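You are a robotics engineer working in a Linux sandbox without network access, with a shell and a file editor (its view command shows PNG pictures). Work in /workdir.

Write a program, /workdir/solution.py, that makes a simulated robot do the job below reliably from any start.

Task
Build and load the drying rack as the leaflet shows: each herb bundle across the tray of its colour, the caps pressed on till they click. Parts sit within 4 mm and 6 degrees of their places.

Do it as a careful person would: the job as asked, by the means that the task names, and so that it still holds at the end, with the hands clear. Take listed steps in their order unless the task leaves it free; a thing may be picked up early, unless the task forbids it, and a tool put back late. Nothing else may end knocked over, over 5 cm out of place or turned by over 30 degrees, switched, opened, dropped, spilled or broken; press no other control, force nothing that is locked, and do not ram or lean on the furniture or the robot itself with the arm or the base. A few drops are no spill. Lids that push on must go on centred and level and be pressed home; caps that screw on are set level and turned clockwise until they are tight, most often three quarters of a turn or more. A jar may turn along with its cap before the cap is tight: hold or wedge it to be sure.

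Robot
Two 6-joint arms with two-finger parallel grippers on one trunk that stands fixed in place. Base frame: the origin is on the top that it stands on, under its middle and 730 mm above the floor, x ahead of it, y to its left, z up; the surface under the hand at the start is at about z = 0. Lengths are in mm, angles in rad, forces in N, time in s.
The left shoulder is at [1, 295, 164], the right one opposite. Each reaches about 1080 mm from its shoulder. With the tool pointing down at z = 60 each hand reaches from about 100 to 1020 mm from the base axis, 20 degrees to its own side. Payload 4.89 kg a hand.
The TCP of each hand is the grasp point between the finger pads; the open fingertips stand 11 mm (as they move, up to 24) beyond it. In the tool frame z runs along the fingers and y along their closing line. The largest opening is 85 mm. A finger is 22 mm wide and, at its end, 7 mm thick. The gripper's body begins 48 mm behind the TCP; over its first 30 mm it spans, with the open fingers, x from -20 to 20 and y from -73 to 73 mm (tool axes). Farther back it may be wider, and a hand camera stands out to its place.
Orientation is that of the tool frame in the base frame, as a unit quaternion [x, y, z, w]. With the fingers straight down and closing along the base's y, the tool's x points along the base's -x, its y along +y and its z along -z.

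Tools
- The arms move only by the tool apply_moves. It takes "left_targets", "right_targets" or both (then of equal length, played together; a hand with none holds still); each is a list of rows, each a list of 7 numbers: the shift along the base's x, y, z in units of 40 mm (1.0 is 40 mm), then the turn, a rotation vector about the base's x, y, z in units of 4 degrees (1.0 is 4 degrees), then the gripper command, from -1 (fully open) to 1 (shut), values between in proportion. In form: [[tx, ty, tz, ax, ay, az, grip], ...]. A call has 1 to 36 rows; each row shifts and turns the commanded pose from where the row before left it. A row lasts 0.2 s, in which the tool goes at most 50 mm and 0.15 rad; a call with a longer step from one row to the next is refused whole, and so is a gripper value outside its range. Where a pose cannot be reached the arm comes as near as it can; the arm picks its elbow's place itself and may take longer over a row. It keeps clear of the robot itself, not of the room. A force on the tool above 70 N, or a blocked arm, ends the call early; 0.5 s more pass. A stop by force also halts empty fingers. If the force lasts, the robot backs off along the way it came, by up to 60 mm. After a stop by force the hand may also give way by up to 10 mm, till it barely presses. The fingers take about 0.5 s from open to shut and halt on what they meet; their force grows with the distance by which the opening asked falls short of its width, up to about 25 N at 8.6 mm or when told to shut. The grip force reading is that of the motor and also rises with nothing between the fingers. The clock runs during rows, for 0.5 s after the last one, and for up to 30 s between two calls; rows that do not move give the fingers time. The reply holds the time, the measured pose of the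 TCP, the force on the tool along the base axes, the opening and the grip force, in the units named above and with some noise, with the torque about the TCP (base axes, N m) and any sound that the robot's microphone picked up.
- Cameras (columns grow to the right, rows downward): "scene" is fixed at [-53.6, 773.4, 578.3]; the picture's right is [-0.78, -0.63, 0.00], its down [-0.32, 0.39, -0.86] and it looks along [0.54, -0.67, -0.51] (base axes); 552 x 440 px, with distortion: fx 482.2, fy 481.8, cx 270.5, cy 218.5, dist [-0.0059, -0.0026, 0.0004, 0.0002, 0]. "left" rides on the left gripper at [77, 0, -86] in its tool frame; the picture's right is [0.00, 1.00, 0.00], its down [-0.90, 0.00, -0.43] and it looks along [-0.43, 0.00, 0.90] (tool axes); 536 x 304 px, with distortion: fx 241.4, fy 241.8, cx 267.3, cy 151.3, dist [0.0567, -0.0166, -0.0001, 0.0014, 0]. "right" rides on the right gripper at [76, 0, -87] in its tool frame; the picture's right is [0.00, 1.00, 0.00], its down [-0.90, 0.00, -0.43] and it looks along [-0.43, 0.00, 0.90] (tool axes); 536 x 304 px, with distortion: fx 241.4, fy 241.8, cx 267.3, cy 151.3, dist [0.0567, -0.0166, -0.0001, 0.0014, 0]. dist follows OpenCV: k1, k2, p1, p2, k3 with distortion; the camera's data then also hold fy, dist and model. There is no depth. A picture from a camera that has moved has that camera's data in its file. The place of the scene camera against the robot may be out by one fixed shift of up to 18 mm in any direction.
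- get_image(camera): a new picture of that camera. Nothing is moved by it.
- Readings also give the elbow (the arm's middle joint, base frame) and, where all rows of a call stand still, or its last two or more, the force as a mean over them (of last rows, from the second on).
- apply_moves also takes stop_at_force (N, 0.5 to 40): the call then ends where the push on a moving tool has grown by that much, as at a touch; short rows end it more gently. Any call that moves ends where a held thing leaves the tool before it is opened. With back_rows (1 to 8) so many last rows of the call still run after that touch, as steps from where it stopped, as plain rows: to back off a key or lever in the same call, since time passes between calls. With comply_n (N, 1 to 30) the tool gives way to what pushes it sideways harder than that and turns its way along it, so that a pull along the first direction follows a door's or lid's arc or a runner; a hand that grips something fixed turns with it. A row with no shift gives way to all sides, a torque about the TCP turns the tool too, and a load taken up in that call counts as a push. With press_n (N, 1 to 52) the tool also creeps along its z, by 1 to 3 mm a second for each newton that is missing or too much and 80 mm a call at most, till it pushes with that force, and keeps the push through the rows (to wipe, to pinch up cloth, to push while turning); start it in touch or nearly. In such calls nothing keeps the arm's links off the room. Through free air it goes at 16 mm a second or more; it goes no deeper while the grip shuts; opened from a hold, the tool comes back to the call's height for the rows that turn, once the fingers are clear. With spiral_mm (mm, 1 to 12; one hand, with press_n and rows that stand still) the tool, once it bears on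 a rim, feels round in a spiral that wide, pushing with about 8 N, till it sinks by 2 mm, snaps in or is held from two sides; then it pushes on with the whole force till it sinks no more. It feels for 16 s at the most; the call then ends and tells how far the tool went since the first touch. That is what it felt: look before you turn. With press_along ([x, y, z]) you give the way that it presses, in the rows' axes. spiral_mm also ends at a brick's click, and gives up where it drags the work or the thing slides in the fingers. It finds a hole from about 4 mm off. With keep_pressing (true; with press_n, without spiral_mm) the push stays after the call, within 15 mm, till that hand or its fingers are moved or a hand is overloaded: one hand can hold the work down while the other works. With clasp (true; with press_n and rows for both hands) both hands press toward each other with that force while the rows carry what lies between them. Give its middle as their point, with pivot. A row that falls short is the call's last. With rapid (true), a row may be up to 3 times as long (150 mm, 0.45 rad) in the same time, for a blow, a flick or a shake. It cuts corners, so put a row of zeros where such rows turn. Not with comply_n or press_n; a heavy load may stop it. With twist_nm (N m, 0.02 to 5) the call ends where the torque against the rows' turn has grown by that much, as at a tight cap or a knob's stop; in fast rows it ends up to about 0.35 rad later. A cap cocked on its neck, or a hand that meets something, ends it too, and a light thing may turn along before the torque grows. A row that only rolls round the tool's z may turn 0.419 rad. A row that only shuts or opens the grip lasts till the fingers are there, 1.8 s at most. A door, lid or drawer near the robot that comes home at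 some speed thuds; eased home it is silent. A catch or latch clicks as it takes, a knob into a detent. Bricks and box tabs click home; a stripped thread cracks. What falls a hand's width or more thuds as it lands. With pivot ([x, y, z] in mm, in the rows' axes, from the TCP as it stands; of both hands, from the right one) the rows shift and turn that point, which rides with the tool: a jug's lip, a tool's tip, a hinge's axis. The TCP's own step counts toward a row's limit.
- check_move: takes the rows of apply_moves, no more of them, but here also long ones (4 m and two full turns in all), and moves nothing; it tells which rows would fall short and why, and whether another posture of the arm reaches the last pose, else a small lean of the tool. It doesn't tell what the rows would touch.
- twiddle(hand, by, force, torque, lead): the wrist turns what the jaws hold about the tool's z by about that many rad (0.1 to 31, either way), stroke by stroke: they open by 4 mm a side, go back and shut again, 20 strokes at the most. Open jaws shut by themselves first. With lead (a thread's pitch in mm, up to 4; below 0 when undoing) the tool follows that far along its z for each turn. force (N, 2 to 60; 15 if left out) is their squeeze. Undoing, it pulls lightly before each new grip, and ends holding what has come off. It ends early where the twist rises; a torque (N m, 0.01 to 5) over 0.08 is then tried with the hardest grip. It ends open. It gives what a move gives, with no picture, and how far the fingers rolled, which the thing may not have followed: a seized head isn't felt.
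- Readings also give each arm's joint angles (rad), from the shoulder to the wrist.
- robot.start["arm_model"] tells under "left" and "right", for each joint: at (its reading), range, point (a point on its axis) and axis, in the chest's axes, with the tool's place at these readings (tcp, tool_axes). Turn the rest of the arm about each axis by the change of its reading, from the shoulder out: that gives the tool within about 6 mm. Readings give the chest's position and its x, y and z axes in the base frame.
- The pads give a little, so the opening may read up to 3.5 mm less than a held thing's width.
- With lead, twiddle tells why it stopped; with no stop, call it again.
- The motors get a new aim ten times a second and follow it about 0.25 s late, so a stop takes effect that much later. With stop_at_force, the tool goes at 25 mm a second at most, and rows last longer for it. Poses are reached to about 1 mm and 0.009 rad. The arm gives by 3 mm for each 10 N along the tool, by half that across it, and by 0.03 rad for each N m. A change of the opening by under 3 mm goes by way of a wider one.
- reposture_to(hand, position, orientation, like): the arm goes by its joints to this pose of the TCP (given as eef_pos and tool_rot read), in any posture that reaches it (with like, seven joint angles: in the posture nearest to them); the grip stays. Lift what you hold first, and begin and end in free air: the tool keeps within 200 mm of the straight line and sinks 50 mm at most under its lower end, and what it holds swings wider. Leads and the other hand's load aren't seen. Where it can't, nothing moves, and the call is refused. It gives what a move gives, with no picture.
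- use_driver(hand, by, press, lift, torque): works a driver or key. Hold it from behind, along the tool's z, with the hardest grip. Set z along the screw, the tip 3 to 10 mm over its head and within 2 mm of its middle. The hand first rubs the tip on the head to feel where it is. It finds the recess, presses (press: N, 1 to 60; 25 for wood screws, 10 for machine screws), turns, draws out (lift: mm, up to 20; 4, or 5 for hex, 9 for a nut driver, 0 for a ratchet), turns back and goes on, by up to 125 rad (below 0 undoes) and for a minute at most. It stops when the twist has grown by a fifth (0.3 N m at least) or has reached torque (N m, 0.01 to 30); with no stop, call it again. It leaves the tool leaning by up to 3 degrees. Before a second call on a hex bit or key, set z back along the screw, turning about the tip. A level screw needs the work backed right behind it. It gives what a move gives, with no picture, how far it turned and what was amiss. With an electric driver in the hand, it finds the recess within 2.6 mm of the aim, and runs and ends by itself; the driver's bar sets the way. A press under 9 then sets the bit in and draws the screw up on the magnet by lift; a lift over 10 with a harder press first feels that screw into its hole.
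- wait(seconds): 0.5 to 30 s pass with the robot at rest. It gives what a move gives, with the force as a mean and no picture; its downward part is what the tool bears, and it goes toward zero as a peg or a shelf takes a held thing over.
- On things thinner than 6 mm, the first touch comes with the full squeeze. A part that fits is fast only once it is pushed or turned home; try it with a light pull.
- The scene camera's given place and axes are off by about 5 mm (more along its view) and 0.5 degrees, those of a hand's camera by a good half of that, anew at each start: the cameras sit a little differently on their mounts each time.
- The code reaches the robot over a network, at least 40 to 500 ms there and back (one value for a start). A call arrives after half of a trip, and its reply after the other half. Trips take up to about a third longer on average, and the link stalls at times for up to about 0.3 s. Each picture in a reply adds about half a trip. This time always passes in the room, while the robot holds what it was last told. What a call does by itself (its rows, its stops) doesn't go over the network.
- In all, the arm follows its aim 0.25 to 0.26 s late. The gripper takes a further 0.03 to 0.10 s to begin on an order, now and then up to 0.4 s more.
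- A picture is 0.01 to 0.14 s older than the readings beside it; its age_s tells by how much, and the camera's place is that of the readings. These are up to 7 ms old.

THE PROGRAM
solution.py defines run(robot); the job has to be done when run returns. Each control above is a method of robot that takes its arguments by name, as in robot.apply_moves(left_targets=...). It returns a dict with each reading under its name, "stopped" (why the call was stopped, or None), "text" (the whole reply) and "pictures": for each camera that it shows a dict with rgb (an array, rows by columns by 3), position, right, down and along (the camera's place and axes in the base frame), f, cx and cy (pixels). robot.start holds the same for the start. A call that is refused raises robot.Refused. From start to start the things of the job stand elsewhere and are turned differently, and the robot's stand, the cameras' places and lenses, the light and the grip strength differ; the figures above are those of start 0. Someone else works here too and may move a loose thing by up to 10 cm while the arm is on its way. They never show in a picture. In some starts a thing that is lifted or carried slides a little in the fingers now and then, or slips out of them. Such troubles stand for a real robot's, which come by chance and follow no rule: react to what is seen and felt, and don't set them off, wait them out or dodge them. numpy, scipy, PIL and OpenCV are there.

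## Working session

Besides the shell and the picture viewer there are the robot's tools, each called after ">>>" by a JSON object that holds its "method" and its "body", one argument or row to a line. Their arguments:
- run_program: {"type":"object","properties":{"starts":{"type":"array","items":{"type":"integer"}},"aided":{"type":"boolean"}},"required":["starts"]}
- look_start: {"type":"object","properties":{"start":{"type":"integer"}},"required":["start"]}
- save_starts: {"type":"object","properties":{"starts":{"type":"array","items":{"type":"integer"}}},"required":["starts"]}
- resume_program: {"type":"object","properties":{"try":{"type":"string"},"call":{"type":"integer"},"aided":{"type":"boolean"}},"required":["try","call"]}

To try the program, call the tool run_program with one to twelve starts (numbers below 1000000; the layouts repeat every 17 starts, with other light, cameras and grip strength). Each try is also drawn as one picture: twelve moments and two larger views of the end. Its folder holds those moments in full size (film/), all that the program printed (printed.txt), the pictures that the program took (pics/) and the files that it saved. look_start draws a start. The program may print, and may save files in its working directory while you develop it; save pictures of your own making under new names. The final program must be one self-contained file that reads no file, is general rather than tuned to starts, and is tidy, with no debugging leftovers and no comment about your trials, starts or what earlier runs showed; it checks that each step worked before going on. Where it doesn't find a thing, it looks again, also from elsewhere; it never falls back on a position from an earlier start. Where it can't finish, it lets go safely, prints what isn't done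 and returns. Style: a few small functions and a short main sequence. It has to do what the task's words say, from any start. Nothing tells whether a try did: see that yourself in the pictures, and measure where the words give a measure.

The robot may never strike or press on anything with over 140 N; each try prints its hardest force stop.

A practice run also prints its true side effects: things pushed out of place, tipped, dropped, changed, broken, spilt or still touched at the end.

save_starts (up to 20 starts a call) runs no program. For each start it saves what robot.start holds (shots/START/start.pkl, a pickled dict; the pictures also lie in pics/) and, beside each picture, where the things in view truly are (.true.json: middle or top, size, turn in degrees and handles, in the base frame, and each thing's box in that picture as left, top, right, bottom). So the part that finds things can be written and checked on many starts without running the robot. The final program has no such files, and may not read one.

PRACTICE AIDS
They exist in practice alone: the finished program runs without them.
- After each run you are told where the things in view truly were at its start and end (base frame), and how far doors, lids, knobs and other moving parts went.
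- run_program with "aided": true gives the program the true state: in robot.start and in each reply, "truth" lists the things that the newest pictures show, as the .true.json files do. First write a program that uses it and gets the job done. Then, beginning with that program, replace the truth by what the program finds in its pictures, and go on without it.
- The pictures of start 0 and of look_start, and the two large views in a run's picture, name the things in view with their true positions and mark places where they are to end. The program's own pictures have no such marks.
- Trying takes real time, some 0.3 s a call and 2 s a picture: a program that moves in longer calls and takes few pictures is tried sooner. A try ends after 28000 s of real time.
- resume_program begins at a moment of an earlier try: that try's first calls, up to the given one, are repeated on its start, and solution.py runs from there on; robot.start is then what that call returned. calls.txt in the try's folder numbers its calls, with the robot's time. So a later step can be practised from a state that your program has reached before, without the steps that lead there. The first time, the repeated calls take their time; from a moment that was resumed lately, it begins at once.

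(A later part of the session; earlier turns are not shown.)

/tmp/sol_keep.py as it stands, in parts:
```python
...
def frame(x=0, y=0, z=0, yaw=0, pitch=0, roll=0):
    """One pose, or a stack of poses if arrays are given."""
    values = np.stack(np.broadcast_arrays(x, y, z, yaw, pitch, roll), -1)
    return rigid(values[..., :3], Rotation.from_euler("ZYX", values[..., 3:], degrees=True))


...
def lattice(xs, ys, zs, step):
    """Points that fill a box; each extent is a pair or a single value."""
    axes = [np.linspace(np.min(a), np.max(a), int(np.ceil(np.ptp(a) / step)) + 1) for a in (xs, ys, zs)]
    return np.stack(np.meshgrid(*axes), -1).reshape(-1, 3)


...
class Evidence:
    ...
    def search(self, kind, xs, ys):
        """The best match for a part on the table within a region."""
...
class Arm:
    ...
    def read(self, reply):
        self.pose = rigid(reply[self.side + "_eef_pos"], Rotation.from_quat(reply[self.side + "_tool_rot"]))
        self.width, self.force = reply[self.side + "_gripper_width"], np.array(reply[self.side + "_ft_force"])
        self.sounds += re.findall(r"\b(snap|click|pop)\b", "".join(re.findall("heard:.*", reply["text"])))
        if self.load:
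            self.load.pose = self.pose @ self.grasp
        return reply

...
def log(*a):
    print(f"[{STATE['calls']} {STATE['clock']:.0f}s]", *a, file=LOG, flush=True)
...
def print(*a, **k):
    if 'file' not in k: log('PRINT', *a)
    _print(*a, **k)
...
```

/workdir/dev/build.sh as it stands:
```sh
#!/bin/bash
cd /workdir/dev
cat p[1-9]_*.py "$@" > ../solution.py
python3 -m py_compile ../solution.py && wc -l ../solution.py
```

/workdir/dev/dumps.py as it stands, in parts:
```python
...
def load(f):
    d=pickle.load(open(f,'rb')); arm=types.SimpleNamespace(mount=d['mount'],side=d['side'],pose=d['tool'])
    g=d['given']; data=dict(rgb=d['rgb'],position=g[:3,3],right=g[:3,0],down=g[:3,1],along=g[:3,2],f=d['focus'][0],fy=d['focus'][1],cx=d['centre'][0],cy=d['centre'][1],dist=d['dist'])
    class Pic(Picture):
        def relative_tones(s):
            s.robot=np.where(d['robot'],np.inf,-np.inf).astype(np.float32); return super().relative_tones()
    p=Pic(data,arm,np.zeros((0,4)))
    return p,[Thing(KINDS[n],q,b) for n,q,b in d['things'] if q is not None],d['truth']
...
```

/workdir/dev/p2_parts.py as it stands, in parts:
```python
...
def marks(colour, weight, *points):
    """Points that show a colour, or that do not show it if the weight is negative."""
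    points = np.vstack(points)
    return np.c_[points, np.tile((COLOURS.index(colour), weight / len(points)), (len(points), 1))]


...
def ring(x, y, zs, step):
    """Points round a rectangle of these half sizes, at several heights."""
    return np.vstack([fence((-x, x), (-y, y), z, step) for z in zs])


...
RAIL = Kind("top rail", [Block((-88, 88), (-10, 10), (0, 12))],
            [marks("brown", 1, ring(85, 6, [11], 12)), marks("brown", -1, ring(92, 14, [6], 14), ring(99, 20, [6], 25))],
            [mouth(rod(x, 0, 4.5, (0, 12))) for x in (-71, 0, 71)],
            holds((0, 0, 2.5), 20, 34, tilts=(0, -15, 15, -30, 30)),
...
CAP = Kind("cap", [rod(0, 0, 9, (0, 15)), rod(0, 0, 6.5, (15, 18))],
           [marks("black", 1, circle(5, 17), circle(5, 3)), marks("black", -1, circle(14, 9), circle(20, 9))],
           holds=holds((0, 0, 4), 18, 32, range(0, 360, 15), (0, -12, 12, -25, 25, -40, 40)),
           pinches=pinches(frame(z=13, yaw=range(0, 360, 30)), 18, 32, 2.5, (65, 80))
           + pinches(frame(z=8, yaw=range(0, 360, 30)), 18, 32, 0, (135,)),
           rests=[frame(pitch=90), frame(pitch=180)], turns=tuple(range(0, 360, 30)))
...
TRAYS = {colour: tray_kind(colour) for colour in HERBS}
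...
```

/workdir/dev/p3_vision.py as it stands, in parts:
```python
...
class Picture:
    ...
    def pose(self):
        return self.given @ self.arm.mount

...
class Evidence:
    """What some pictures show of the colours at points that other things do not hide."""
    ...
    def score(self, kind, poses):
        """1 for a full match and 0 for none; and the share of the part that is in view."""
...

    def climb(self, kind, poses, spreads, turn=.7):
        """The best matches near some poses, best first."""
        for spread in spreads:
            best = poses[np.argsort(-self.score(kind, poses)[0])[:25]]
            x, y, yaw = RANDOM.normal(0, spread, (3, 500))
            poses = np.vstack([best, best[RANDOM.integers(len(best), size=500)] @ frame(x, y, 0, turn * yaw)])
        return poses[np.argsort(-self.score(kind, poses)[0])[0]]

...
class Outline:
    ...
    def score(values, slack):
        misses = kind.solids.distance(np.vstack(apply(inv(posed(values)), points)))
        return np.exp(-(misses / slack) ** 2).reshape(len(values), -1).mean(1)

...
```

View /workdir/start0/pics/000_scene.png

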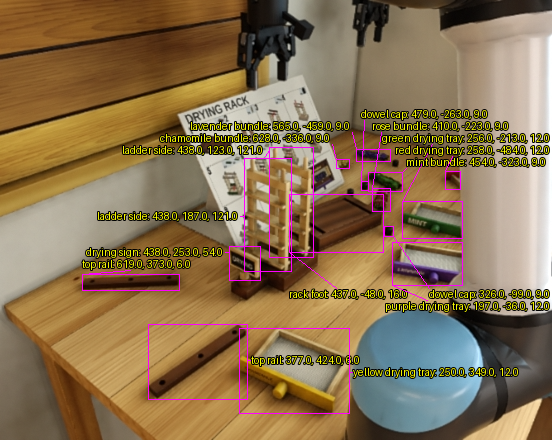

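View /workdir/runs/022_start25/film.png

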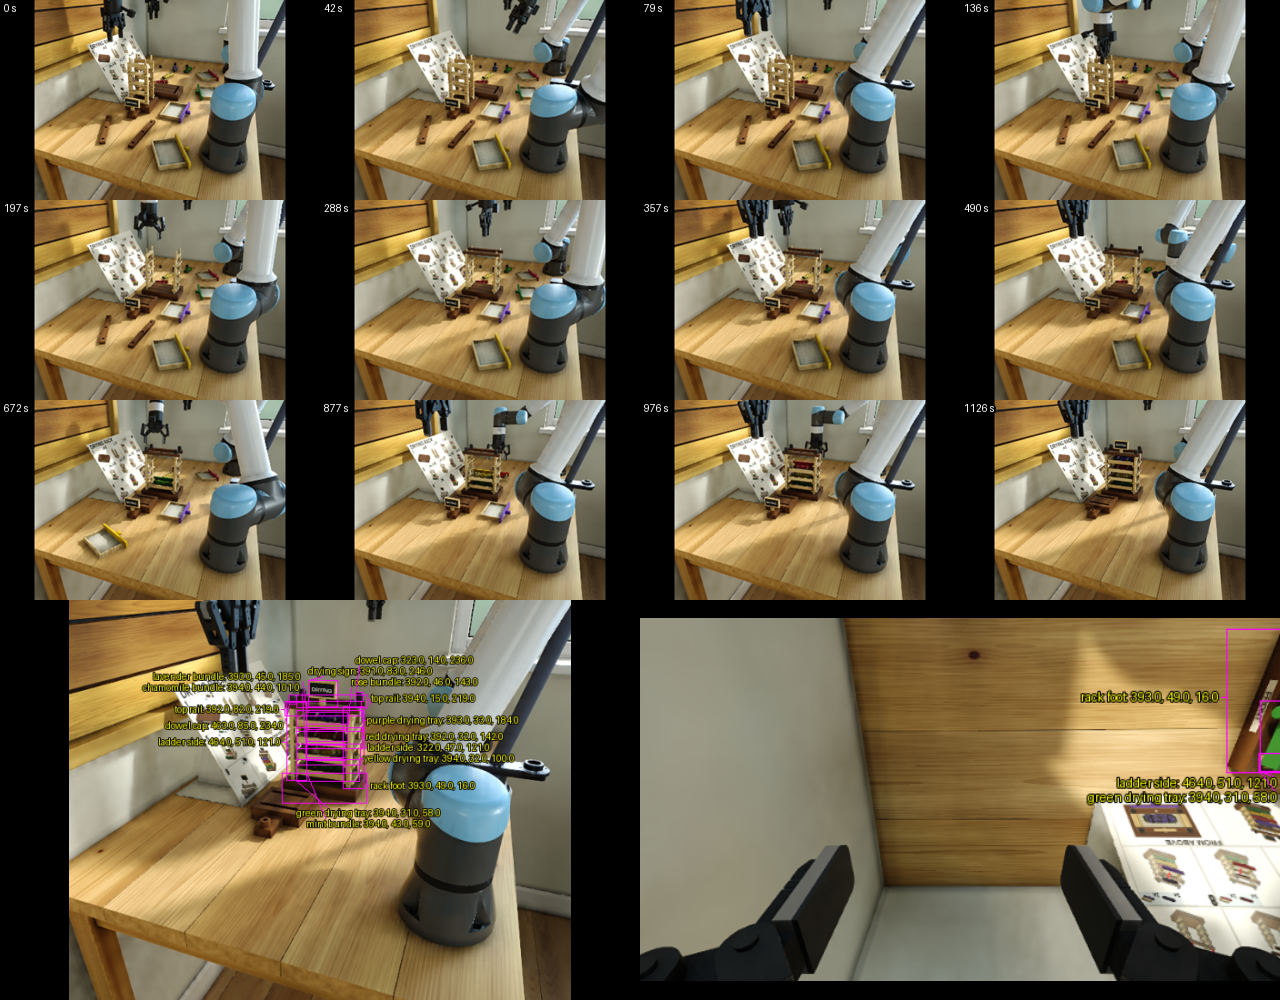

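```bash
cd /workdir/runs; cat > ../dev/t_nudge.py <<'E'
import re,glob,sys,numpy as np
def nums(s): return np.array([float(x) for x in re.findall(r'-?\d+\.?\d*',s)])
rows=[]
for f in sorted(sum([glob.glob(a+'/log.txt') for a in sys.argv[1:]],[])):
    L=open(f).read().split('\n')
    for i,l in enumerate(L):
        if 'touch 9' in l:
            t=[x for x in L[i:i+5] if 'tray 1 OK' in x]; b=[x for x in L[i:i+5] if 'bundle 1 OK' in x]
            if not(t and b and 'err' in t[0] and 'err' in b[0]): continue
            def get(x):
                m=re.search(r'\] [\d.]+ \[([^\]]*)\] err \[([^\]]*)\] yaw (\S+)',x); return nums(m[1]),nums(m[2]),float(m[3])
            (tp,te,ty),(bp,be,by)=get(t[0]),get(b[0])
            T=tp[:2]-te[:2]; B=bp[:2]-be[:2]; a=np.radians(tp[3]-ty); R=np.array([[np.cos(a),np.sin(a)],[-np.sin(a),np.cos(a)]])
            o=R@(B-T)-(0,11); s=np.sign(np.cos(np.radians(bp[3]-tp[3])))
            a2=np.radians(tp[3]); R2=np.array([[np.cos(a2),np.sin(a2)],[-np.sin(a2),np.cos(a2)]]); est=R2@(bp[:2]-tp[:2])-(0,11)
            p=[nums(re.search(r'touch \d+ \w+ \[([^\]]*)\]',x)[1]) for x in L[i-1:i+2]]
            rows.append((o[0]*s,o[1],est[0]*s,est[1],np.hypot(*(p[1]-p[0])[:2]),np.hypot(*(p[2]-p[1])[:2])))
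            print(f[:12],b[0].split()[3][:4],'side',s,'true',(o*(s,1)).round(1),'est',(est*(s,1)).round(1),l.split()[4],np.round(rows[-1][4:],1),re.search(r'\] \[([^\]]*)\]',l)[1])
r=np.array(rows); print(r.mean(0).round(2),r.std(0).round(2)); print(np.corrcoef(r.T).round(2))
E
python3 ../dev/t_nudge.py 022_* 019_* | tail -90
```

```text
019_start12/ mint side 1.0 true [ 0.2 -1.5] est [-1.3 -1.4] False [12.6  8.6] 1.5 0.5 0.5
019_start12/ cham side 1.0 true [-0.   0.7] est [0.8 0.5] False [13.1  7.6] -0.3 -0.3  0.6
019_start12/ rose side -1.0 true [-0.2  0.7] est [ 2.1 -0.3] False [14.8  8. ] 0.1 0.1 0.1
019_start12/ lave side -1.0 true [-0.5  1.6] est [-0.4  0.7] False [12.2  9. ]  0.5 -0.5 -0.6
019_start16/ mint side -1.0 true [-0.1  0.2] est [ 1.3 -1.5] False [12.8  8.5]  0.3 -0.6  1. 
019_start16/ cham side 1.0 true [ 0.9 -1. ] est [ 0.4 -1.6] False [14.6  8.5]  0.3 -0.3 -0.4
019_start16/ rose side -1.0 true [-0.5 -0.6] est [-0.3  0.1] False [13.8  8. ]  0.2 -0.4 -1.1
019_start16/ lave side 1.0 true [-0.  0.] est [ 1.  -0.2] False [12.9  8.1]  1.  -0.1  0. 
019_start3/l mint side 1.0 true [-0.4  1. ] est [ 1.9 -0.1] False [12.2  8.6] 0.9 0.7 0. 
019_start3/l cham side -1.0 true [0.6 0.6] est [1.5 0.5] False [14.   7.8] -0.1  0.6  0. 
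019_start3/l rose side 1.0 true [-0.4  0.4] est [-0.9  0.1] False [12.6  8.7] -0.3 -1.2 -0.8
019_start3/l lave side -1.0 true [1.7 0.9] est [-0.1  0. ] False [12.6  7.8] 0.4 0.  0. 
019_start5/l mint side 1.0 true [ 0.7 -0.8] est [ 2.5 -1.6] False [13.3  7.9] -0.3  0.8  1.5
019_start5/l mint side 1.0 true [ 0.7 -0.8] est [ 1.8 -1.4] False [11.9  8.2] 0.1 0.1 0. 
019_start5/l cham side -1.0 true [0.7 2.3] est [0.5 1.5] False [14.4  8. ] -0.2 -0.3 -0.8
019_start5/l rose side 1.0 true [ 0.2 -1.8] est [ 1.4 -1.7] False [13.5  7.7]  0.6 -0.2  0.2
019_start5/l lave side -1.0 true [-0.3  1.1] est [-0.4  0.8] False [12.7  7.9] -0.5 -0.1  0.1
019_start6/l mint side -1.0 true [0.8 1.2] est [-0.5  0.2] False [11.7  7.4] -0.1  0.3  0. 
019_start6/l cham side -1.0 true [-0.  -0.4] est [-0.1 -1.2] False [15.3  8.5] -0.7  0.5 -0.7
019_start6/l rose side 1.0 true [-0.1  0.2] est [1.9 0.3] False [12.8  7.9] -0.1  0.1  0.1
019_start6/l lave side -1.0 true [0.8 0.3] est [1.  0.2] False [12.5  7.7] -1.   0.3  0.5
019_start7/l mint side -1.0 true [0.4 0.7] est [1.9 0.6] False [13.1  8.2]  0.   0.2 -0.2
019_start7/l cham side -1.0 true [ 0.5 -1.2] est [-0.5 -0.6] False [12.6  8.4] -0.1  0.3 -0.3
019_start7/l rose side -1.0 true [ 1.1 -1. ] est [ 2.4 -0.7] False [11.5  7.5] 0.  0.8 0.1
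019_start7/l lave side -1.0 true [0.7 0.2] est [1.  0.4] False [13.3  8.3]  0.4 -0.3 -0.7
019_start9/l mint side 1.0 true [-1.   1.5] est [1.5 0.5] False [13.2  8.9] -0.8  0.7 -0.4
019_start9/l cham side -1.0 true [1.  0.4] est [1.2 0.8] False [12.5  7.6] 0.1 0.8 0.3
019_start9/l rose side -1.0 true [-0.2  1.4] est [0.7 0.4] False [13.  8.] -1.1 -0.5  0.2
019_start9/l lave side 1.0 true [0.7 0.2] est [ 0.6 -0.4] False [13.8  7.8]  0.2 -0.3  0.6
022_start17/ mint side 1.0 true [-0.3  0.2] est [ 1.7 -0.4] False [13.   7.9] 0.3 0.3 0.2
022_start17/ cham side 1.0 true [-0.5 -0.2] est [0.2 0.5] False [11.9  8.5]  0.1  0.8 -0.8
022_start17/ rose side 1.0 true [1.4 0.6] est [0.3 0.8] False [13.3  7.3]  0.9  0.4 -0.8
022_start17/ lave side -1.0 true [0.9 0.1] est [ 1.4 -0.2] False [12.5  7.7]  0.4 -0.1 -0.8
022_start18/ mint side 1.0 true [0.1 1.8] est [1.  0.6] False [14.1  8.4]  0.  -0.7  0.1
022_start18/ cham side -1.0 true [0.4 1. ] est [0.5 0.2] False [13.1  7.9]  0.  -0.6 -0.1
022_start18/ rose side 1.0 true [1. 2.] est [0.5 1.4] False [12.6  7.6]  0.2  0.1 -0.3
022_start18/ lave side 1.0 true [1.5 0.3] est [0.8 0.1] False [14.   7.7] -0.6  0.6 -0.3
022_start19/ mint side -1.0 true [0.3 0. ] est [-1.5 -0.2] False [13.3  8.4]  0.7  1.1 -0.6
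022_start19/ cham side 1.0 true [0.6 0.3] est [-0.4  0.6] False [12.1  8.2] 0.1 0.3 0.2
022_start19/ rose side -1.0 true [ 0.  -0.2] est [-0.8 -0.3] False [13.7  8.4]  0.9 -0.4  0.1
022_start19/ lave side -1.0 true [0.9 0.4] est [ 1.2 -0.6] False [12.6  7.7] -0.5  0.1 -0.2
022_start23/ mint side 1.0 true [ 0.2 -0.7] est [ 1.4 -1. ] False [13.9  8.4]  1.3 -0.8 -0.3
022_start23/ cham side -1.0 true [0.1 2. ] est [1.3 1.1] False [13.  8.]  0.1 -0.1  0.5
022_start23/ rose side -1.0 true [-0.1  0.4] est [-1.   0.5] False [11.4  8.4]  0.2 -0.3  0.1
022_start23/ lave side 1.0 true [0.5 1.8] est [1.4 1.3] False [14.6  8.3]  0.2 -0.2 -0.5
022_start25/ mint side 1.0 true [0.8 1.1] est [-0.3  0.4] False [11.8  8.3] -0.8 -0.1 -0.2
022_start25/ cham side 1.0 true [0.1 1.5] est [0.  0.9] False [12.7  8. ] -0.1 -0.4  0.2
022_start25/ rose side -1.0 true [-0.2  3.3] est [-1.3  1.8] False [13.1  7.8]  0.   0.4 -0.7
022_start25/ lave side 1.0 true [0.3 1.1] est [0.5 0.5] False [13.1  8.2]  0.2  0.5 -0.5
022_start27/ mint side 1.0 true [ 1.4 -0.3] est [-0.4 -0.2] False [12.9  7.5] -0.1 -0.5 -0.8
022_start27/ cham side -1.0 true [0.4 1.2] est [-0.1  1.1] False [12.1  8. ] -0.5  0.6  0.4
022_start27/ rose side -1.0 true [1.  1.8] est [1.6 0.4] False [12.3  8. ] -0.3 -0.9 -1. 
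022_start27/ lave side -1.0 true [ 1.3 -0.8] est [ 1.4 -0.6] False [13.   7.5] -0.2  0.5 -0.7
022_start30/ mint side 1.0 true [ 0.7 -1. ] est [ 2.2 -1.3] False [12.1  8.5] -0.8 -1.2 -0.4
022_start30/ cham side 1.0 true [-0.  1.] est [5.7 0.7] False [11.9  9. ]  0.1  0.9 -0.4Traceback (most recent call last):
  File "/workdir/runs/../dev/t_nudge.py", line 16, in <module>
    p=[nums(re.search(r'touch \d+ \w+ \[([^\]]*)\]',x)[1]) for x in L[i-1:i+2]]
            ~~~~~~~~~~~~~~~~~~~~~~~~~~~~~~~~~~~~~~~~~~^^^
TypeError: 'NoneType' object is not subscriptable
```

```bash
cd /workdir/runs; grep -A26 "STATE .*load_tray_yellow" 022_start30/log.txt | cut -c1-200; sed -i "s/p=\[nums(re.search(r'touch \\\\d+ \\\\w+ \\\\\[(\[^\\\\\]\]\*)\\\\\]',x)\[1\]) for x in L\[i-1:i+2\]\]/p=np.zeros((3,3))/" ../dev/t_nudge.py; python3 ../dev/t_nudge.py 022_* 019_* | tail -28
```

```text
[385 714s] STATE 385_load_tray_yellow
[388 723s]   find chamomile bundle 1 OK [0.79, 1.0] 0.38 [ 404.9 -392.7    0.    20.4] err [-1.1  1.3  0. ] yaw 0.4 tilt 0/0 d027_find
[396 735s]   grasp chamomile bundle right [  0.    0.   26.5 180.    0.  180. ] w 31.9
[404 752s]   touch 3 True [245.  -84.3  -0.9 -88.7  -0.1  -0.4] [-0.3  0.9  1.2] 31.9
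[412 771s]   find chamomile bundle 1 OK [0.77, 1.0] 0.38 [169.    0.7   0.   93.8] err [ 1.  -3.3  0. ] yaw -0.2 tilt 0/0 d028_find
[421 784s]   grasp chamomile bundle left [-11.    0.   28.9 180.   28.  180. ] w 32.1
[425 791s]   find yellow tray 1 OK [0.72, 0.91] 0.38 [240.5 332.2   0.   84.8] err [-0.5  0.2 -0. ] yaw -0.2 tilt 0/0 d029_find
[428 797s]   touch 3 True [ 170.  -411.2    3.9  -97.4    0.1   -0. ] [ 0.4 -0.1  0. ] 32.1
[430 800s]   touch 9 False [ 167.8 -422.9    6.1  -97.4    0.1   -0. ] [ 0.1  0.9 -0.4] 32.1
[432 802s]   touch 3 False [ 169.7 -414.1    3.8  -97.9    0.1    0. ] [0.2 0.6 0.7] 32.1
[438 808s]   find yellow tray 1 OK [0.74, 0.92] 0.25 [241.3 332.9   0.   85. ] err [-0.7 -6.1  0. ] yaw 0.0 tilt 0/0 d030_find
[438 808s]   find chamomile bundle 1 OK [0.81, 0.83] 0.25 [230.1 339.6   4.   86.6] err [ 0.1 -0.4  0. ] yaw 1.6 tilt 0/0 d031_find
[441 810s]   find chamomile bundle 1 OK [0.76, 0.83] 0.25 [229.3 339.7   4.   87.9] err [-0.7 -0.3  0. ] yaw 2.9 tilt 0/0 d032_find
[451 825s]   grasp chamomile bundle left [-11.    0.   28.9 180.   28.  180. ] w 32.2
[455 829s]   find yellow tray 1 OK [0.65, 0.88] 0.27 [241.4 338.3   0.   85.1] err [-0.6 -0.7  0. ] yaw 0.1 tilt 0/0 d033_find
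[460 837s]   touch 3 True [ 169.4 -415.4    3.7  -97.3    0.3   -0.3] [ 1.5 -0.3  1.9] 32.2
[464 842s]    reply: left hand out of reach, approached as far as the arm can: row 3 (row 3: the arm would meet the robot's body; short by 3.0 mm and 0.0 rad)
[464 842s]   touch 9 False [ 168.  -422.9    6.2  -97.4    0.1   -0.1] [-0.1  0.4  0.6] 32.2
[466 844s]   touch 3 True [ 168.7 -414.6    4.   -97.4    0.1   -0.1] [ 0.8 -0.6  0.2] 32.2
[472 850s]   find yellow tray 1 OK [0.67, 0.92] 0.29 [241.5 338.4   0.   84.9] err [-0.5 -0.6  0. ] yaw -0.1 tilt 0/0 d034_find
[472 850s]   find chamomile bundle 1 OK [0.78, 0.83] 0.29 [230.1 338.3   4.   87.8] err [-0.9  0.3  0. ] yaw 3.8 tilt 0/0 d035_find
[475 858s]   rack 0.66 [-1.1  0.8 -0.1] err [ 0.2 -0.8 -0. ] yaw 0.3 tilt 0/0 d036_rack
[479 869s]   find yellow tray 1 OK [0.83, 0.92] 0.37 [241.8 338.9   0.   84.9] err [-0.2 -0.1  0. ] yaw -0.1 tilt 0/0 d037_find
[485 878s]   grasp yellow tray left [  -0.   -57.3   26.5  -90.    18.  -180. ] w 16.1
[491 901s]   load 0.63 [-0.1  1.4 -1.4  0.  -0.  -1.4] err [ 0.3 -0.9 -0.5] yaw -0.0 tilt 1/0 w 16.1 d038_load
[496 911s]   touch 2 False [ -0.6 -31.2  97.7   0.1   0.1   0.3] [ 1.1  0.2 -0.7] 16.1
[497 912s]   touch 3 False [ -0.9 -30.7  87.4  -0.   -0.    0.4] [0.4 0.2 0.2] 16.1
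022_start30/ mint side 1.0 true [ 0.7 -1. ] est [ 2.2 -1.3] False [0. 0.] -0.8 -1.2 -0.4
022_start30/ cham side 1.0 true [-0.  1.] est [5.7 0.7] False [0. 0.]  0.1  0.9 -0.4
022_start30/ cham side 1.0 true [-2.  -0.1] est [-1.1  0.3] False [0. 0.] -0.1  0.4  0.6
022_start30/ rose side -1.0 true [-0.2 -0.4] est [ 0.6 -0.5] False [0. 0.]  1.3  0.2 -0.9
022_start30/ lave side -1.0 true [0.8 1. ] est [0.7 0.5] False [0. 0.] 0.6 0.  0.6
022_start31/ mint side 1.0 true [0.6 0. ] est [ 1.1 -1.3] False [0. 0.]  0.1 -0.1 -0.3
022_start31/ cham side -1.0 true [ 0.5 -0.4] est [ 0.9 -1. ] False [0. 0.] -0.6 -0.7 -0.9
022_start31/ rose side -1.0 true [ 0.8 -0.4] est [-0.4 -0.2] False [0. 0.] -0.5 -0.5 -0.3
022_start31/ lave side 1.0 true [-0.1  2. ] est [-0.8  1.7] False [0. 0.]  0.5 -0.2 -0.2
022_start32/ mint side -1.0 true [0.8 1. ] est [1.9 0.6] False [0. 0.]  0.5  0.3 -0.7
022_start32/ cham side 1.0 true [-0.4  2. ] est [0.2 1.3] False [0. 0.]  0.6  0.8 -0.5
022_start32/ rose side -1.0 true [0.4 0.4] est [0.4 0.3] False [0. 0.] -0.1  0.  -0.9
022_start32/ lave side 1.0 true [-0.2  1. ] est [1.2 0.9] False [0. 0.]  0.4 -0.8  0.3
022_start33/ mint side -1.0 true [-0.3  1.1] est [1.6 0.4] False [0. 0.] 0.1 0.3 0. 
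022_start33/ cham side 1.0 true [1. 1.] est [0.7 0.3] False [0. 0.] -0.2  0.1  0.1
022_start33/ rose side -1.0 true [-0.5 -0.6] est [-1.3 -0.9] False [0. 0.] -0.2 -0.4  0.3
022_start33/ lave side -1.0 true [ 0.2 -1. ] est [ 0.2 -1. ] False [0. 0.] 0.2 0.7 0. 
022_start38/ mint side 1.0 true [-0.7 -1.6] est [ 1.8 -1.5] False [0. 0.] 0.4 0.1 0.1
022_start38/ cham side -1.0 true [-0.4 -0.8] est [ 1.3 -0.5] False [0. 0.] -0.2  0.7 -0.5
022_start38/ rose side 1.0 true [ 1.9 -2. ] est [ 0.9 -2.2] False [0. 0.]  0.8 -0.1  0.9
022_start38/ lave side 1.0 true [-0.3  1. ] est [-0.   1.6] False [0. 0.] 0.8 0.2 0.3
[0.31 0.38 0.68 0.03 0.   0.  ] [0.66 1.05 1.15 0.9  0.   0.  ]
[[ 1.   -0.11  0.13 -0.15   nan   nan]
 [-0.11  1.   -0.07  0.86   nan   nan]
 [ 0.13 -0.07  1.   -0.16   nan   nan]
 [-0.15  0.86 -0.16  1.     nan   nan]
 [  nan   nan   nan   nan   nan   nan]
 [  nan   nan   nan   nan   nan   nan]]
numpy/lib/_function_base_impl.py:3065: RuntimeWarning: invalid value encountered in divide
  c /= stddev[:, None]
numpy/lib/_function_base_impl.py:3066: RuntimeWarning: invalid value encountered in divide
  c /= stddev[None, :]
```

```bash
cd /workdir/dev; cat dumps.py; cat t_bal.py | head -30
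```

```text
import pickle,glob,sys,time,types
sys.path.insert(0,'/workdir/dev')
exec(open('/workdir/dev/off.py').read())
np.set_printoptions(precision=1,suppress=True,linewidth=200)
KINDS={k.name:k for k in [CAMERA_POLE,CORNER,LEAFLET,FOOT,RAIL,HOLDER,CAP,LADDER,SIGN,*TRAYS.values(),*BUNDLES.values()]}
def load(f):
    d=pickle.load(open(f,'rb')); arm=types.SimpleNamespace(mount=d['mount'],side=d['side'],pose=d['tool'])
    g=d['given']; data=dict(rgb=d['rgb'],position=g[:3,3],right=g[:3,0],down=g[:3,1],along=g[:3,2],f=d['focus'][0],fy=d['focus'][1],cx=d['centre'][0],cy=d['centre'][1],dist=d['dist'])
    class Pic(Picture):
        def relative_tones(s):
            s.robot=np.where(d['robot'],np.inf,-np.inf).astype(np.float32); return super().relative_tones()
    p=Pic(data,arm,np.zeros((0,4)))
    return p,[Thing(KINDS[n],q,b) for n,q,b in d['things'] if q is not None],d['truth']
def true_pose(kind,T,near=None):
    n=NAME.get(kind.name,kind.name.replace(' tray',' drying tray')); c=[u for u in T if u['name']==n]
    if not c: return None
    u=c[0] if near is None else min(c,key=lambda u:norm(near[:3,3]-u['centre']))
    return frame(*u['centre'],u['yaw'])@frame(0,0,-kind.extent[2].mean())
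def ortho(p,pose,z,xs=65,ys=30,s=3):
    X,Y=np.meshgrid(np.arange(-xs,xs,1/s),np.arange(ys,-ys,-1/s)); u=np.float32(p.project(apply(pose,np.c_[X.ravel(),Y.ravel(),X.ravel()*0+z]))).reshape(*X.shape,2)
    return cv2.remap(np.ascontiguousarray(p.rgb[...,::-1]),u,None,cv2.INTER_CUBIC),u
exec(open('/workdir/dev/dumps.py').read())
import re
C=[]
for run in sorted(glob.glob('/workdir/runs/01[3-9]_*')):
    for l in open(run+'/log.txt'):
        m=re.search(r'find (\w+ bundle) (1 )?OK.* (d\d+_find)',l)
        if m:
            p,th,T=load(f'{run}/{m[3]}.pkl'); b=next(t for t in th if t.kind.name==m[1]); tp=true_pose(b.kind,T,b.pose)
            if tp is not None: C.append((run[-8:]+m[3][:4],p,th,b,tp))
def bal(bundle, evidence, K):
    x, y = np.meshgrid(np.arange(-62., 63), np.arange(-24., 25))
    for _ in range(5):
        points = apply(bundle.pose, np.dstack([x, y, 0 * x + 9]))
        votes, seen = zip(*(evidence.at(points, colour) for colour in bundle.kind.tint))
        mask = np.uint8(np.where(seen[0], sum(votes) > .5, (abs(x) < 49) & (abs(y) < 16)))
        mask = cv2.morphologyEx(np.pad(mask,20), cv2.MORPH_CLOSE, np.ones(K))[20:-20,20:-20]
        mask = cv2.morphologyEx(mask, cv2.MORPH_OPEN, np.ones((7,7)))
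        patch = cv2.moments(mask)
        if patch["m00"]:
            turn = np.degrees(np.arctan2(2 * patch["mu11"], patch["mu20"] - patch["mu02"])) / 2
            bundle.pose = bundle.pose @ frame(patch["m10"] / patch["m00"] - 62, patch["m01"] / patch["m00"] - 24, 0, turn)
    return mask
ims=[]
for K in ((1,1),(7,11),(9,21)):
    E=[]
    for n,p,th,b,tp in C:
        t=copy(b); m=bal(t,Evidence([p],[o for o in th if o is not b and o.kind not in TRAYS.values()]),K)
        e=inv(t.pose)@tp; E.append((e[0,3],e[1,3],(heading(e)+90)%180-90))
        if K==(7,11):
            o=ortho(p,t.pose,9,62,24,2)[0]; cv2.drawContours(o,cv2.findContours(cv2.resize(m[::-1],o.shape[1::-1]),0,1)[0],-1,(255,255,0)); cv2.putText(o,f'{e[0,3]:.1f} {e[1,3]:.1f}',(2,12),0,.45,(0,0,255)); ims.append(o)
```

View /workdir/runs/022_start28/d007_find.jpg

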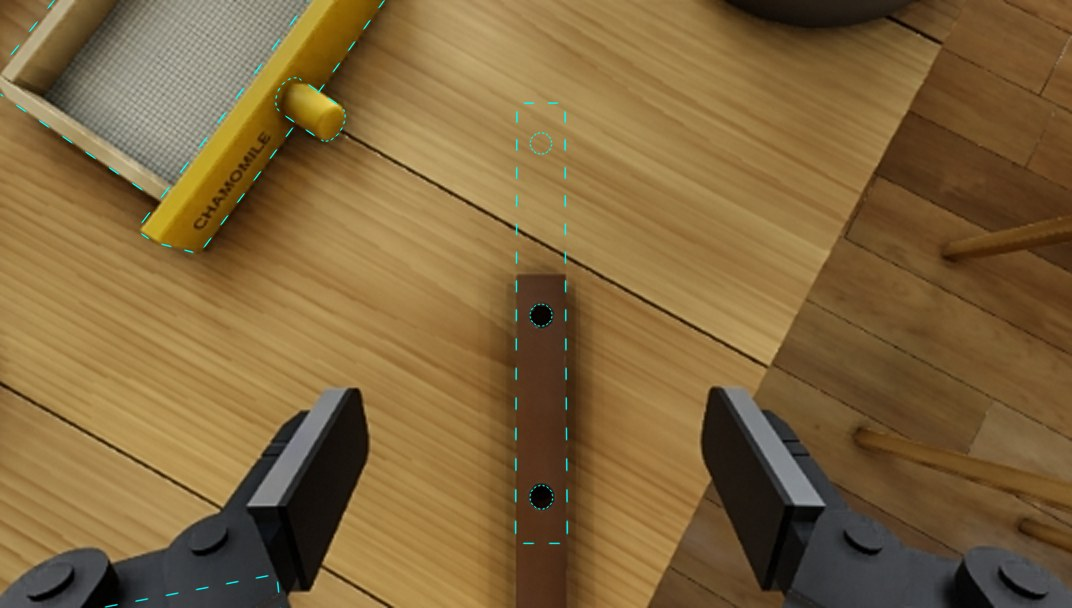

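```bash
cd /workdir/dev; python3 - <<'E'
def sub(f,a,b):
    s=open(f).read(); assert s.count(a)==1,(f,a,s.count(a)); open(f,'w').write(s.replace(a,b))
sub('p3_vision.py','''    def climb(self''','''    def shows_shift(self, thing):
        """Whether a part's colours fit clearly better some way beside its supposed place."""
        x, y, _ = lattice((-96, 96), (-96, 96), 0, 6).T
        scores, near = self.score(thing.kind, thing.pose @ frame(x, y))[0], np.hypot(x, y) < 13
        return thing.kind is not CAP and scores[~near].max() > scores[near].max() + .1

    def climb(self''')
E
./build.sh hook.py hook2.py; cat > t_shift.py <<'E'
exec(open('/workdir/dev/dumps.py').read())
import re,collections
R=collections.defaultdict(list)
x, y, _ = lattice((-96, 96), (-96, 96), 0, 6).T; near=np.hypot(x,y)<13
for run in sorted(sum([glob.glob('/workdir/runs/'+a) for a in sys.argv[1:]],[])):
    for l in open(run+'/log.txt'):
        m=re.search(r'find (\w+ (?:bundle|tray|rail)|foot) 1 OK \[.*?\] [\d.]+ \[(.*?)\].* (d\d+_find)',l)
        if m:
            p,th,T=load(f'{run}/{m[3]}.pkl'); v=np.array(m[2].split(),float)
            b=min((t for t in th if t.kind.name==m[1]),key=lambda t:norm(t.pose[:3,3]-v[:3]))
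            ev=Evidence([p],[o for o in th if o is not b and not('bundle' in m[1] and o.kind in TRAYS.values())])
            s=ev.score(b.kind,b.pose@frame(x,y))[0]; d=s[~near].max()-s[near].max()
            out=[]
            for sh in (25,40,60,-25,-40,-60):
                s2=ev.score(b.kind,b.pose@frame(sh)@frame(x,y))[0]; out.append(s2[~near].max()-s2[near].max())
            R[m[1].split()[-1]].append([d]+out)
            if d>0: print(run[-12:],m[1],m[3],round(d,2),s[near].max().round(2),x[s.argmax()],y[s.argmax()])
np.set_printoptions(precision=2)
for k,v in R.items(): print(k,len(v),'\n',np.percentile(v,(0,10,50,90,100),axis=0))
E
export OMP_NUM_THREADS=1 OPENBLAS_NUM_THREADS=1; timeout 570 python3 t_shift.py '022_*'
```

```text
1816 ../solution.py
/022_start18 top rail d005_find 0.0 0.91 -36.0 0.0
/022_start19 top rail d005_find 0.0 0.89 -36.0 0.0
/022_start28 top rail d007_find 0.33 0.6 -72.0 0.0
/022_start38 top rail d005_find 0.05 0.85 -36.0 0.0
foot 8 
 [[-0.48  0.46  0.57  0.59  0.57  0.44  0.56]
 [-0.48  0.52  0.58  0.6   0.6   0.45  0.57]
 [-0.46  0.62  0.61  0.63  0.63  0.57  0.63]
 [-0.44  0.68  0.65  0.65  0.66  0.61  0.67]
 [-0.43  0.68  0.66  0.66  0.66  0.66  0.7 ]]
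rail 26 
 [[-0.11  0.02  0.05  0.08 -0.01 -0.02 -0.03]
 [-0.06  0.06  0.1   0.12  0.01 -0.    0.02]
 [-0.04  0.09  0.19  0.28  0.04  0.04  0.07]
 [ 0.    0.13  0.23  0.34  0.11  0.2   0.28]
 [ 0.33  0.51  0.44  0.52  0.17  0.24  0.35]]
bundle 96 
 [[-0.28 -0.    0.15  0.31 -0.04  0.14  0.25]
 [-0.24  0.07  0.19  0.37  0.05  0.19  0.36]
 [-0.17  0.14  0.26  0.47  0.14  0.28  0.46]
 [-0.11  0.23  0.34  0.58  0.22  0.37  0.58]
 [-0.02  0.28  0.42  0.61  0.29  0.43  0.62]]
tray 168 
 [[-0.62  0.19  0.2   0.32  0.15  0.19  0.36]
 [-0.55  0.33  0.36  0.44  0.36  0.37  0.46]
 [-0.37  0.44  0.47  0.58  0.44  0.49  0.59]
 [-0.21  0.56  0.62  0.75  0.56  0.63  0.75]
 [-0.07  0.66  0.73  0.82  0.72  0.74  0.82]]
```

```bash
cd /workdir/dev; python3 - <<'E'
def sub(f,a,b):
    s=open(f).read(); assert s.count(a)==1,(f,a,s.count(a)); open(f,'w').write(s.replace(a,b))
sub('p2_parts.py','''            [marks("brown", 1, ring(85, 6, [11], 12)), marks("brown", -1, ring(92, 14, [6], 14), ring(99, 20, [6], 25))],
''','''            [marks("brown", .6, ring(85, 6, [11], 12)), marks("brown", -.6, ring(92, 14, [6], 14), ring(99, 20, [6], 25)),
             marks("brown", .4, *(lattice(x, (-5, 5), 11, 10) for x in (-83, -79, 79, 83))),
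             marks("brown", -.4, *(lattice(x, (-5, 5), 11, 10) for x in (-104, -98, 98, 104)))],
''')
E
./build.sh hook.py hook2.py; sed -i 's/(?:bundle|tray|rail)|foot/(?:rail)/' t_shift.py; export OMP_NUM_THREADS=1 OPENBLAS_NUM_THREADS=1; timeout 570 python3 t_shift.py '022_*' '019_*' '018_*'; cat det.sh; cat t_detect.py | head -40
```

```text
1818 ../solution.py
s/019_start6 top rail d007_find 0.01 0.74 -24.0 0.0
/022_start28 top rail d007_find 0.38 0.44 -72.0 0.0
/022_start38 top rail d005_find 0.06 0.71 -24.0 0.0
rail 56 
 [[-0.38  0.22  0.26  0.41 -0.03  0.02 -0.02]
 [-0.34  0.28  0.37  0.45  0.14  0.24  0.33]
 [-0.29  0.35  0.48  0.55  0.27  0.32  0.42]
 [-0.19  0.38  0.51  0.59  0.35  0.47  0.49]
 [ 0.38  0.54  0.58  0.62  0.37  0.58  0.61]]
(python3 t_detect.py 0 1 2 3 4 5 6 7 8 > /tmp/o1 2>&1 & python3 t_detect.py 9 10 11 12 13 14 15 16 > /tmp/o2 2>&1; wait); cat /tmp/o1 /tmp/o2
exec(open('/workdir/dev/off.py').read())
for f in ('p5_move','p6_scene'): exec(open(f'/workdir/dev/{f}.py').read())
_fit=fit; AG=[0]
def fit(*a,**k): AG[0]=_fit(*a,**k); return AG[0]
for k in [int(a) for a in sys.argv[1:]]:
    t0=time.time(); P=survey(k); T=truth(k); out=[]
    for ps in (P[:4],P[4:]): ps[0].arm.mount=calibrate(ps)
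    class R: start=pickle.load(open(f'/workdir/shots/{k}/start.pkl','rb'))
    sc=Scene(R); sc.find_furniture(P); sc.things.append(Thing(CAP))
    for t in [t for t in sc.things if t.pose is None]:
        ok=sc.find(t,P)
        if not ok: out.append(f'{t.kind.name[:3]} NO/{AG[0]*10:.0f}'); continue
        (s,),_=Evidence(P,sc.besides(t)).score(t.kind,t.pose[None]); e=err(t,T)
        if t.kind is CAP or norm(e)>3.5 or s<.6 or (AG[0]<.55 and not t.kind.tint): out.append(f"{t.kind.name[:3]} {s*10:.0f}/{AG[0]*10:.0f}"+('?' if e is None else f"({norm(e[:2]):.0f},{abs(e[2]):.0f})"))
        if t.kind is HOLDER: sc.things+=[Thing(LADDER,t.pose@s) for s in LADDERS_STORED]+[Thing(SIGN,t.pose@SIGN_STORED)]
    pickle.dump([(t.kind.name,t.pose) for t in sc.besides()],open(f'/tmp/det{k}.pkl','wb'))
    print(k,f'{time.time()-t0:.0f}s',' '.join(out),flush=True)
```

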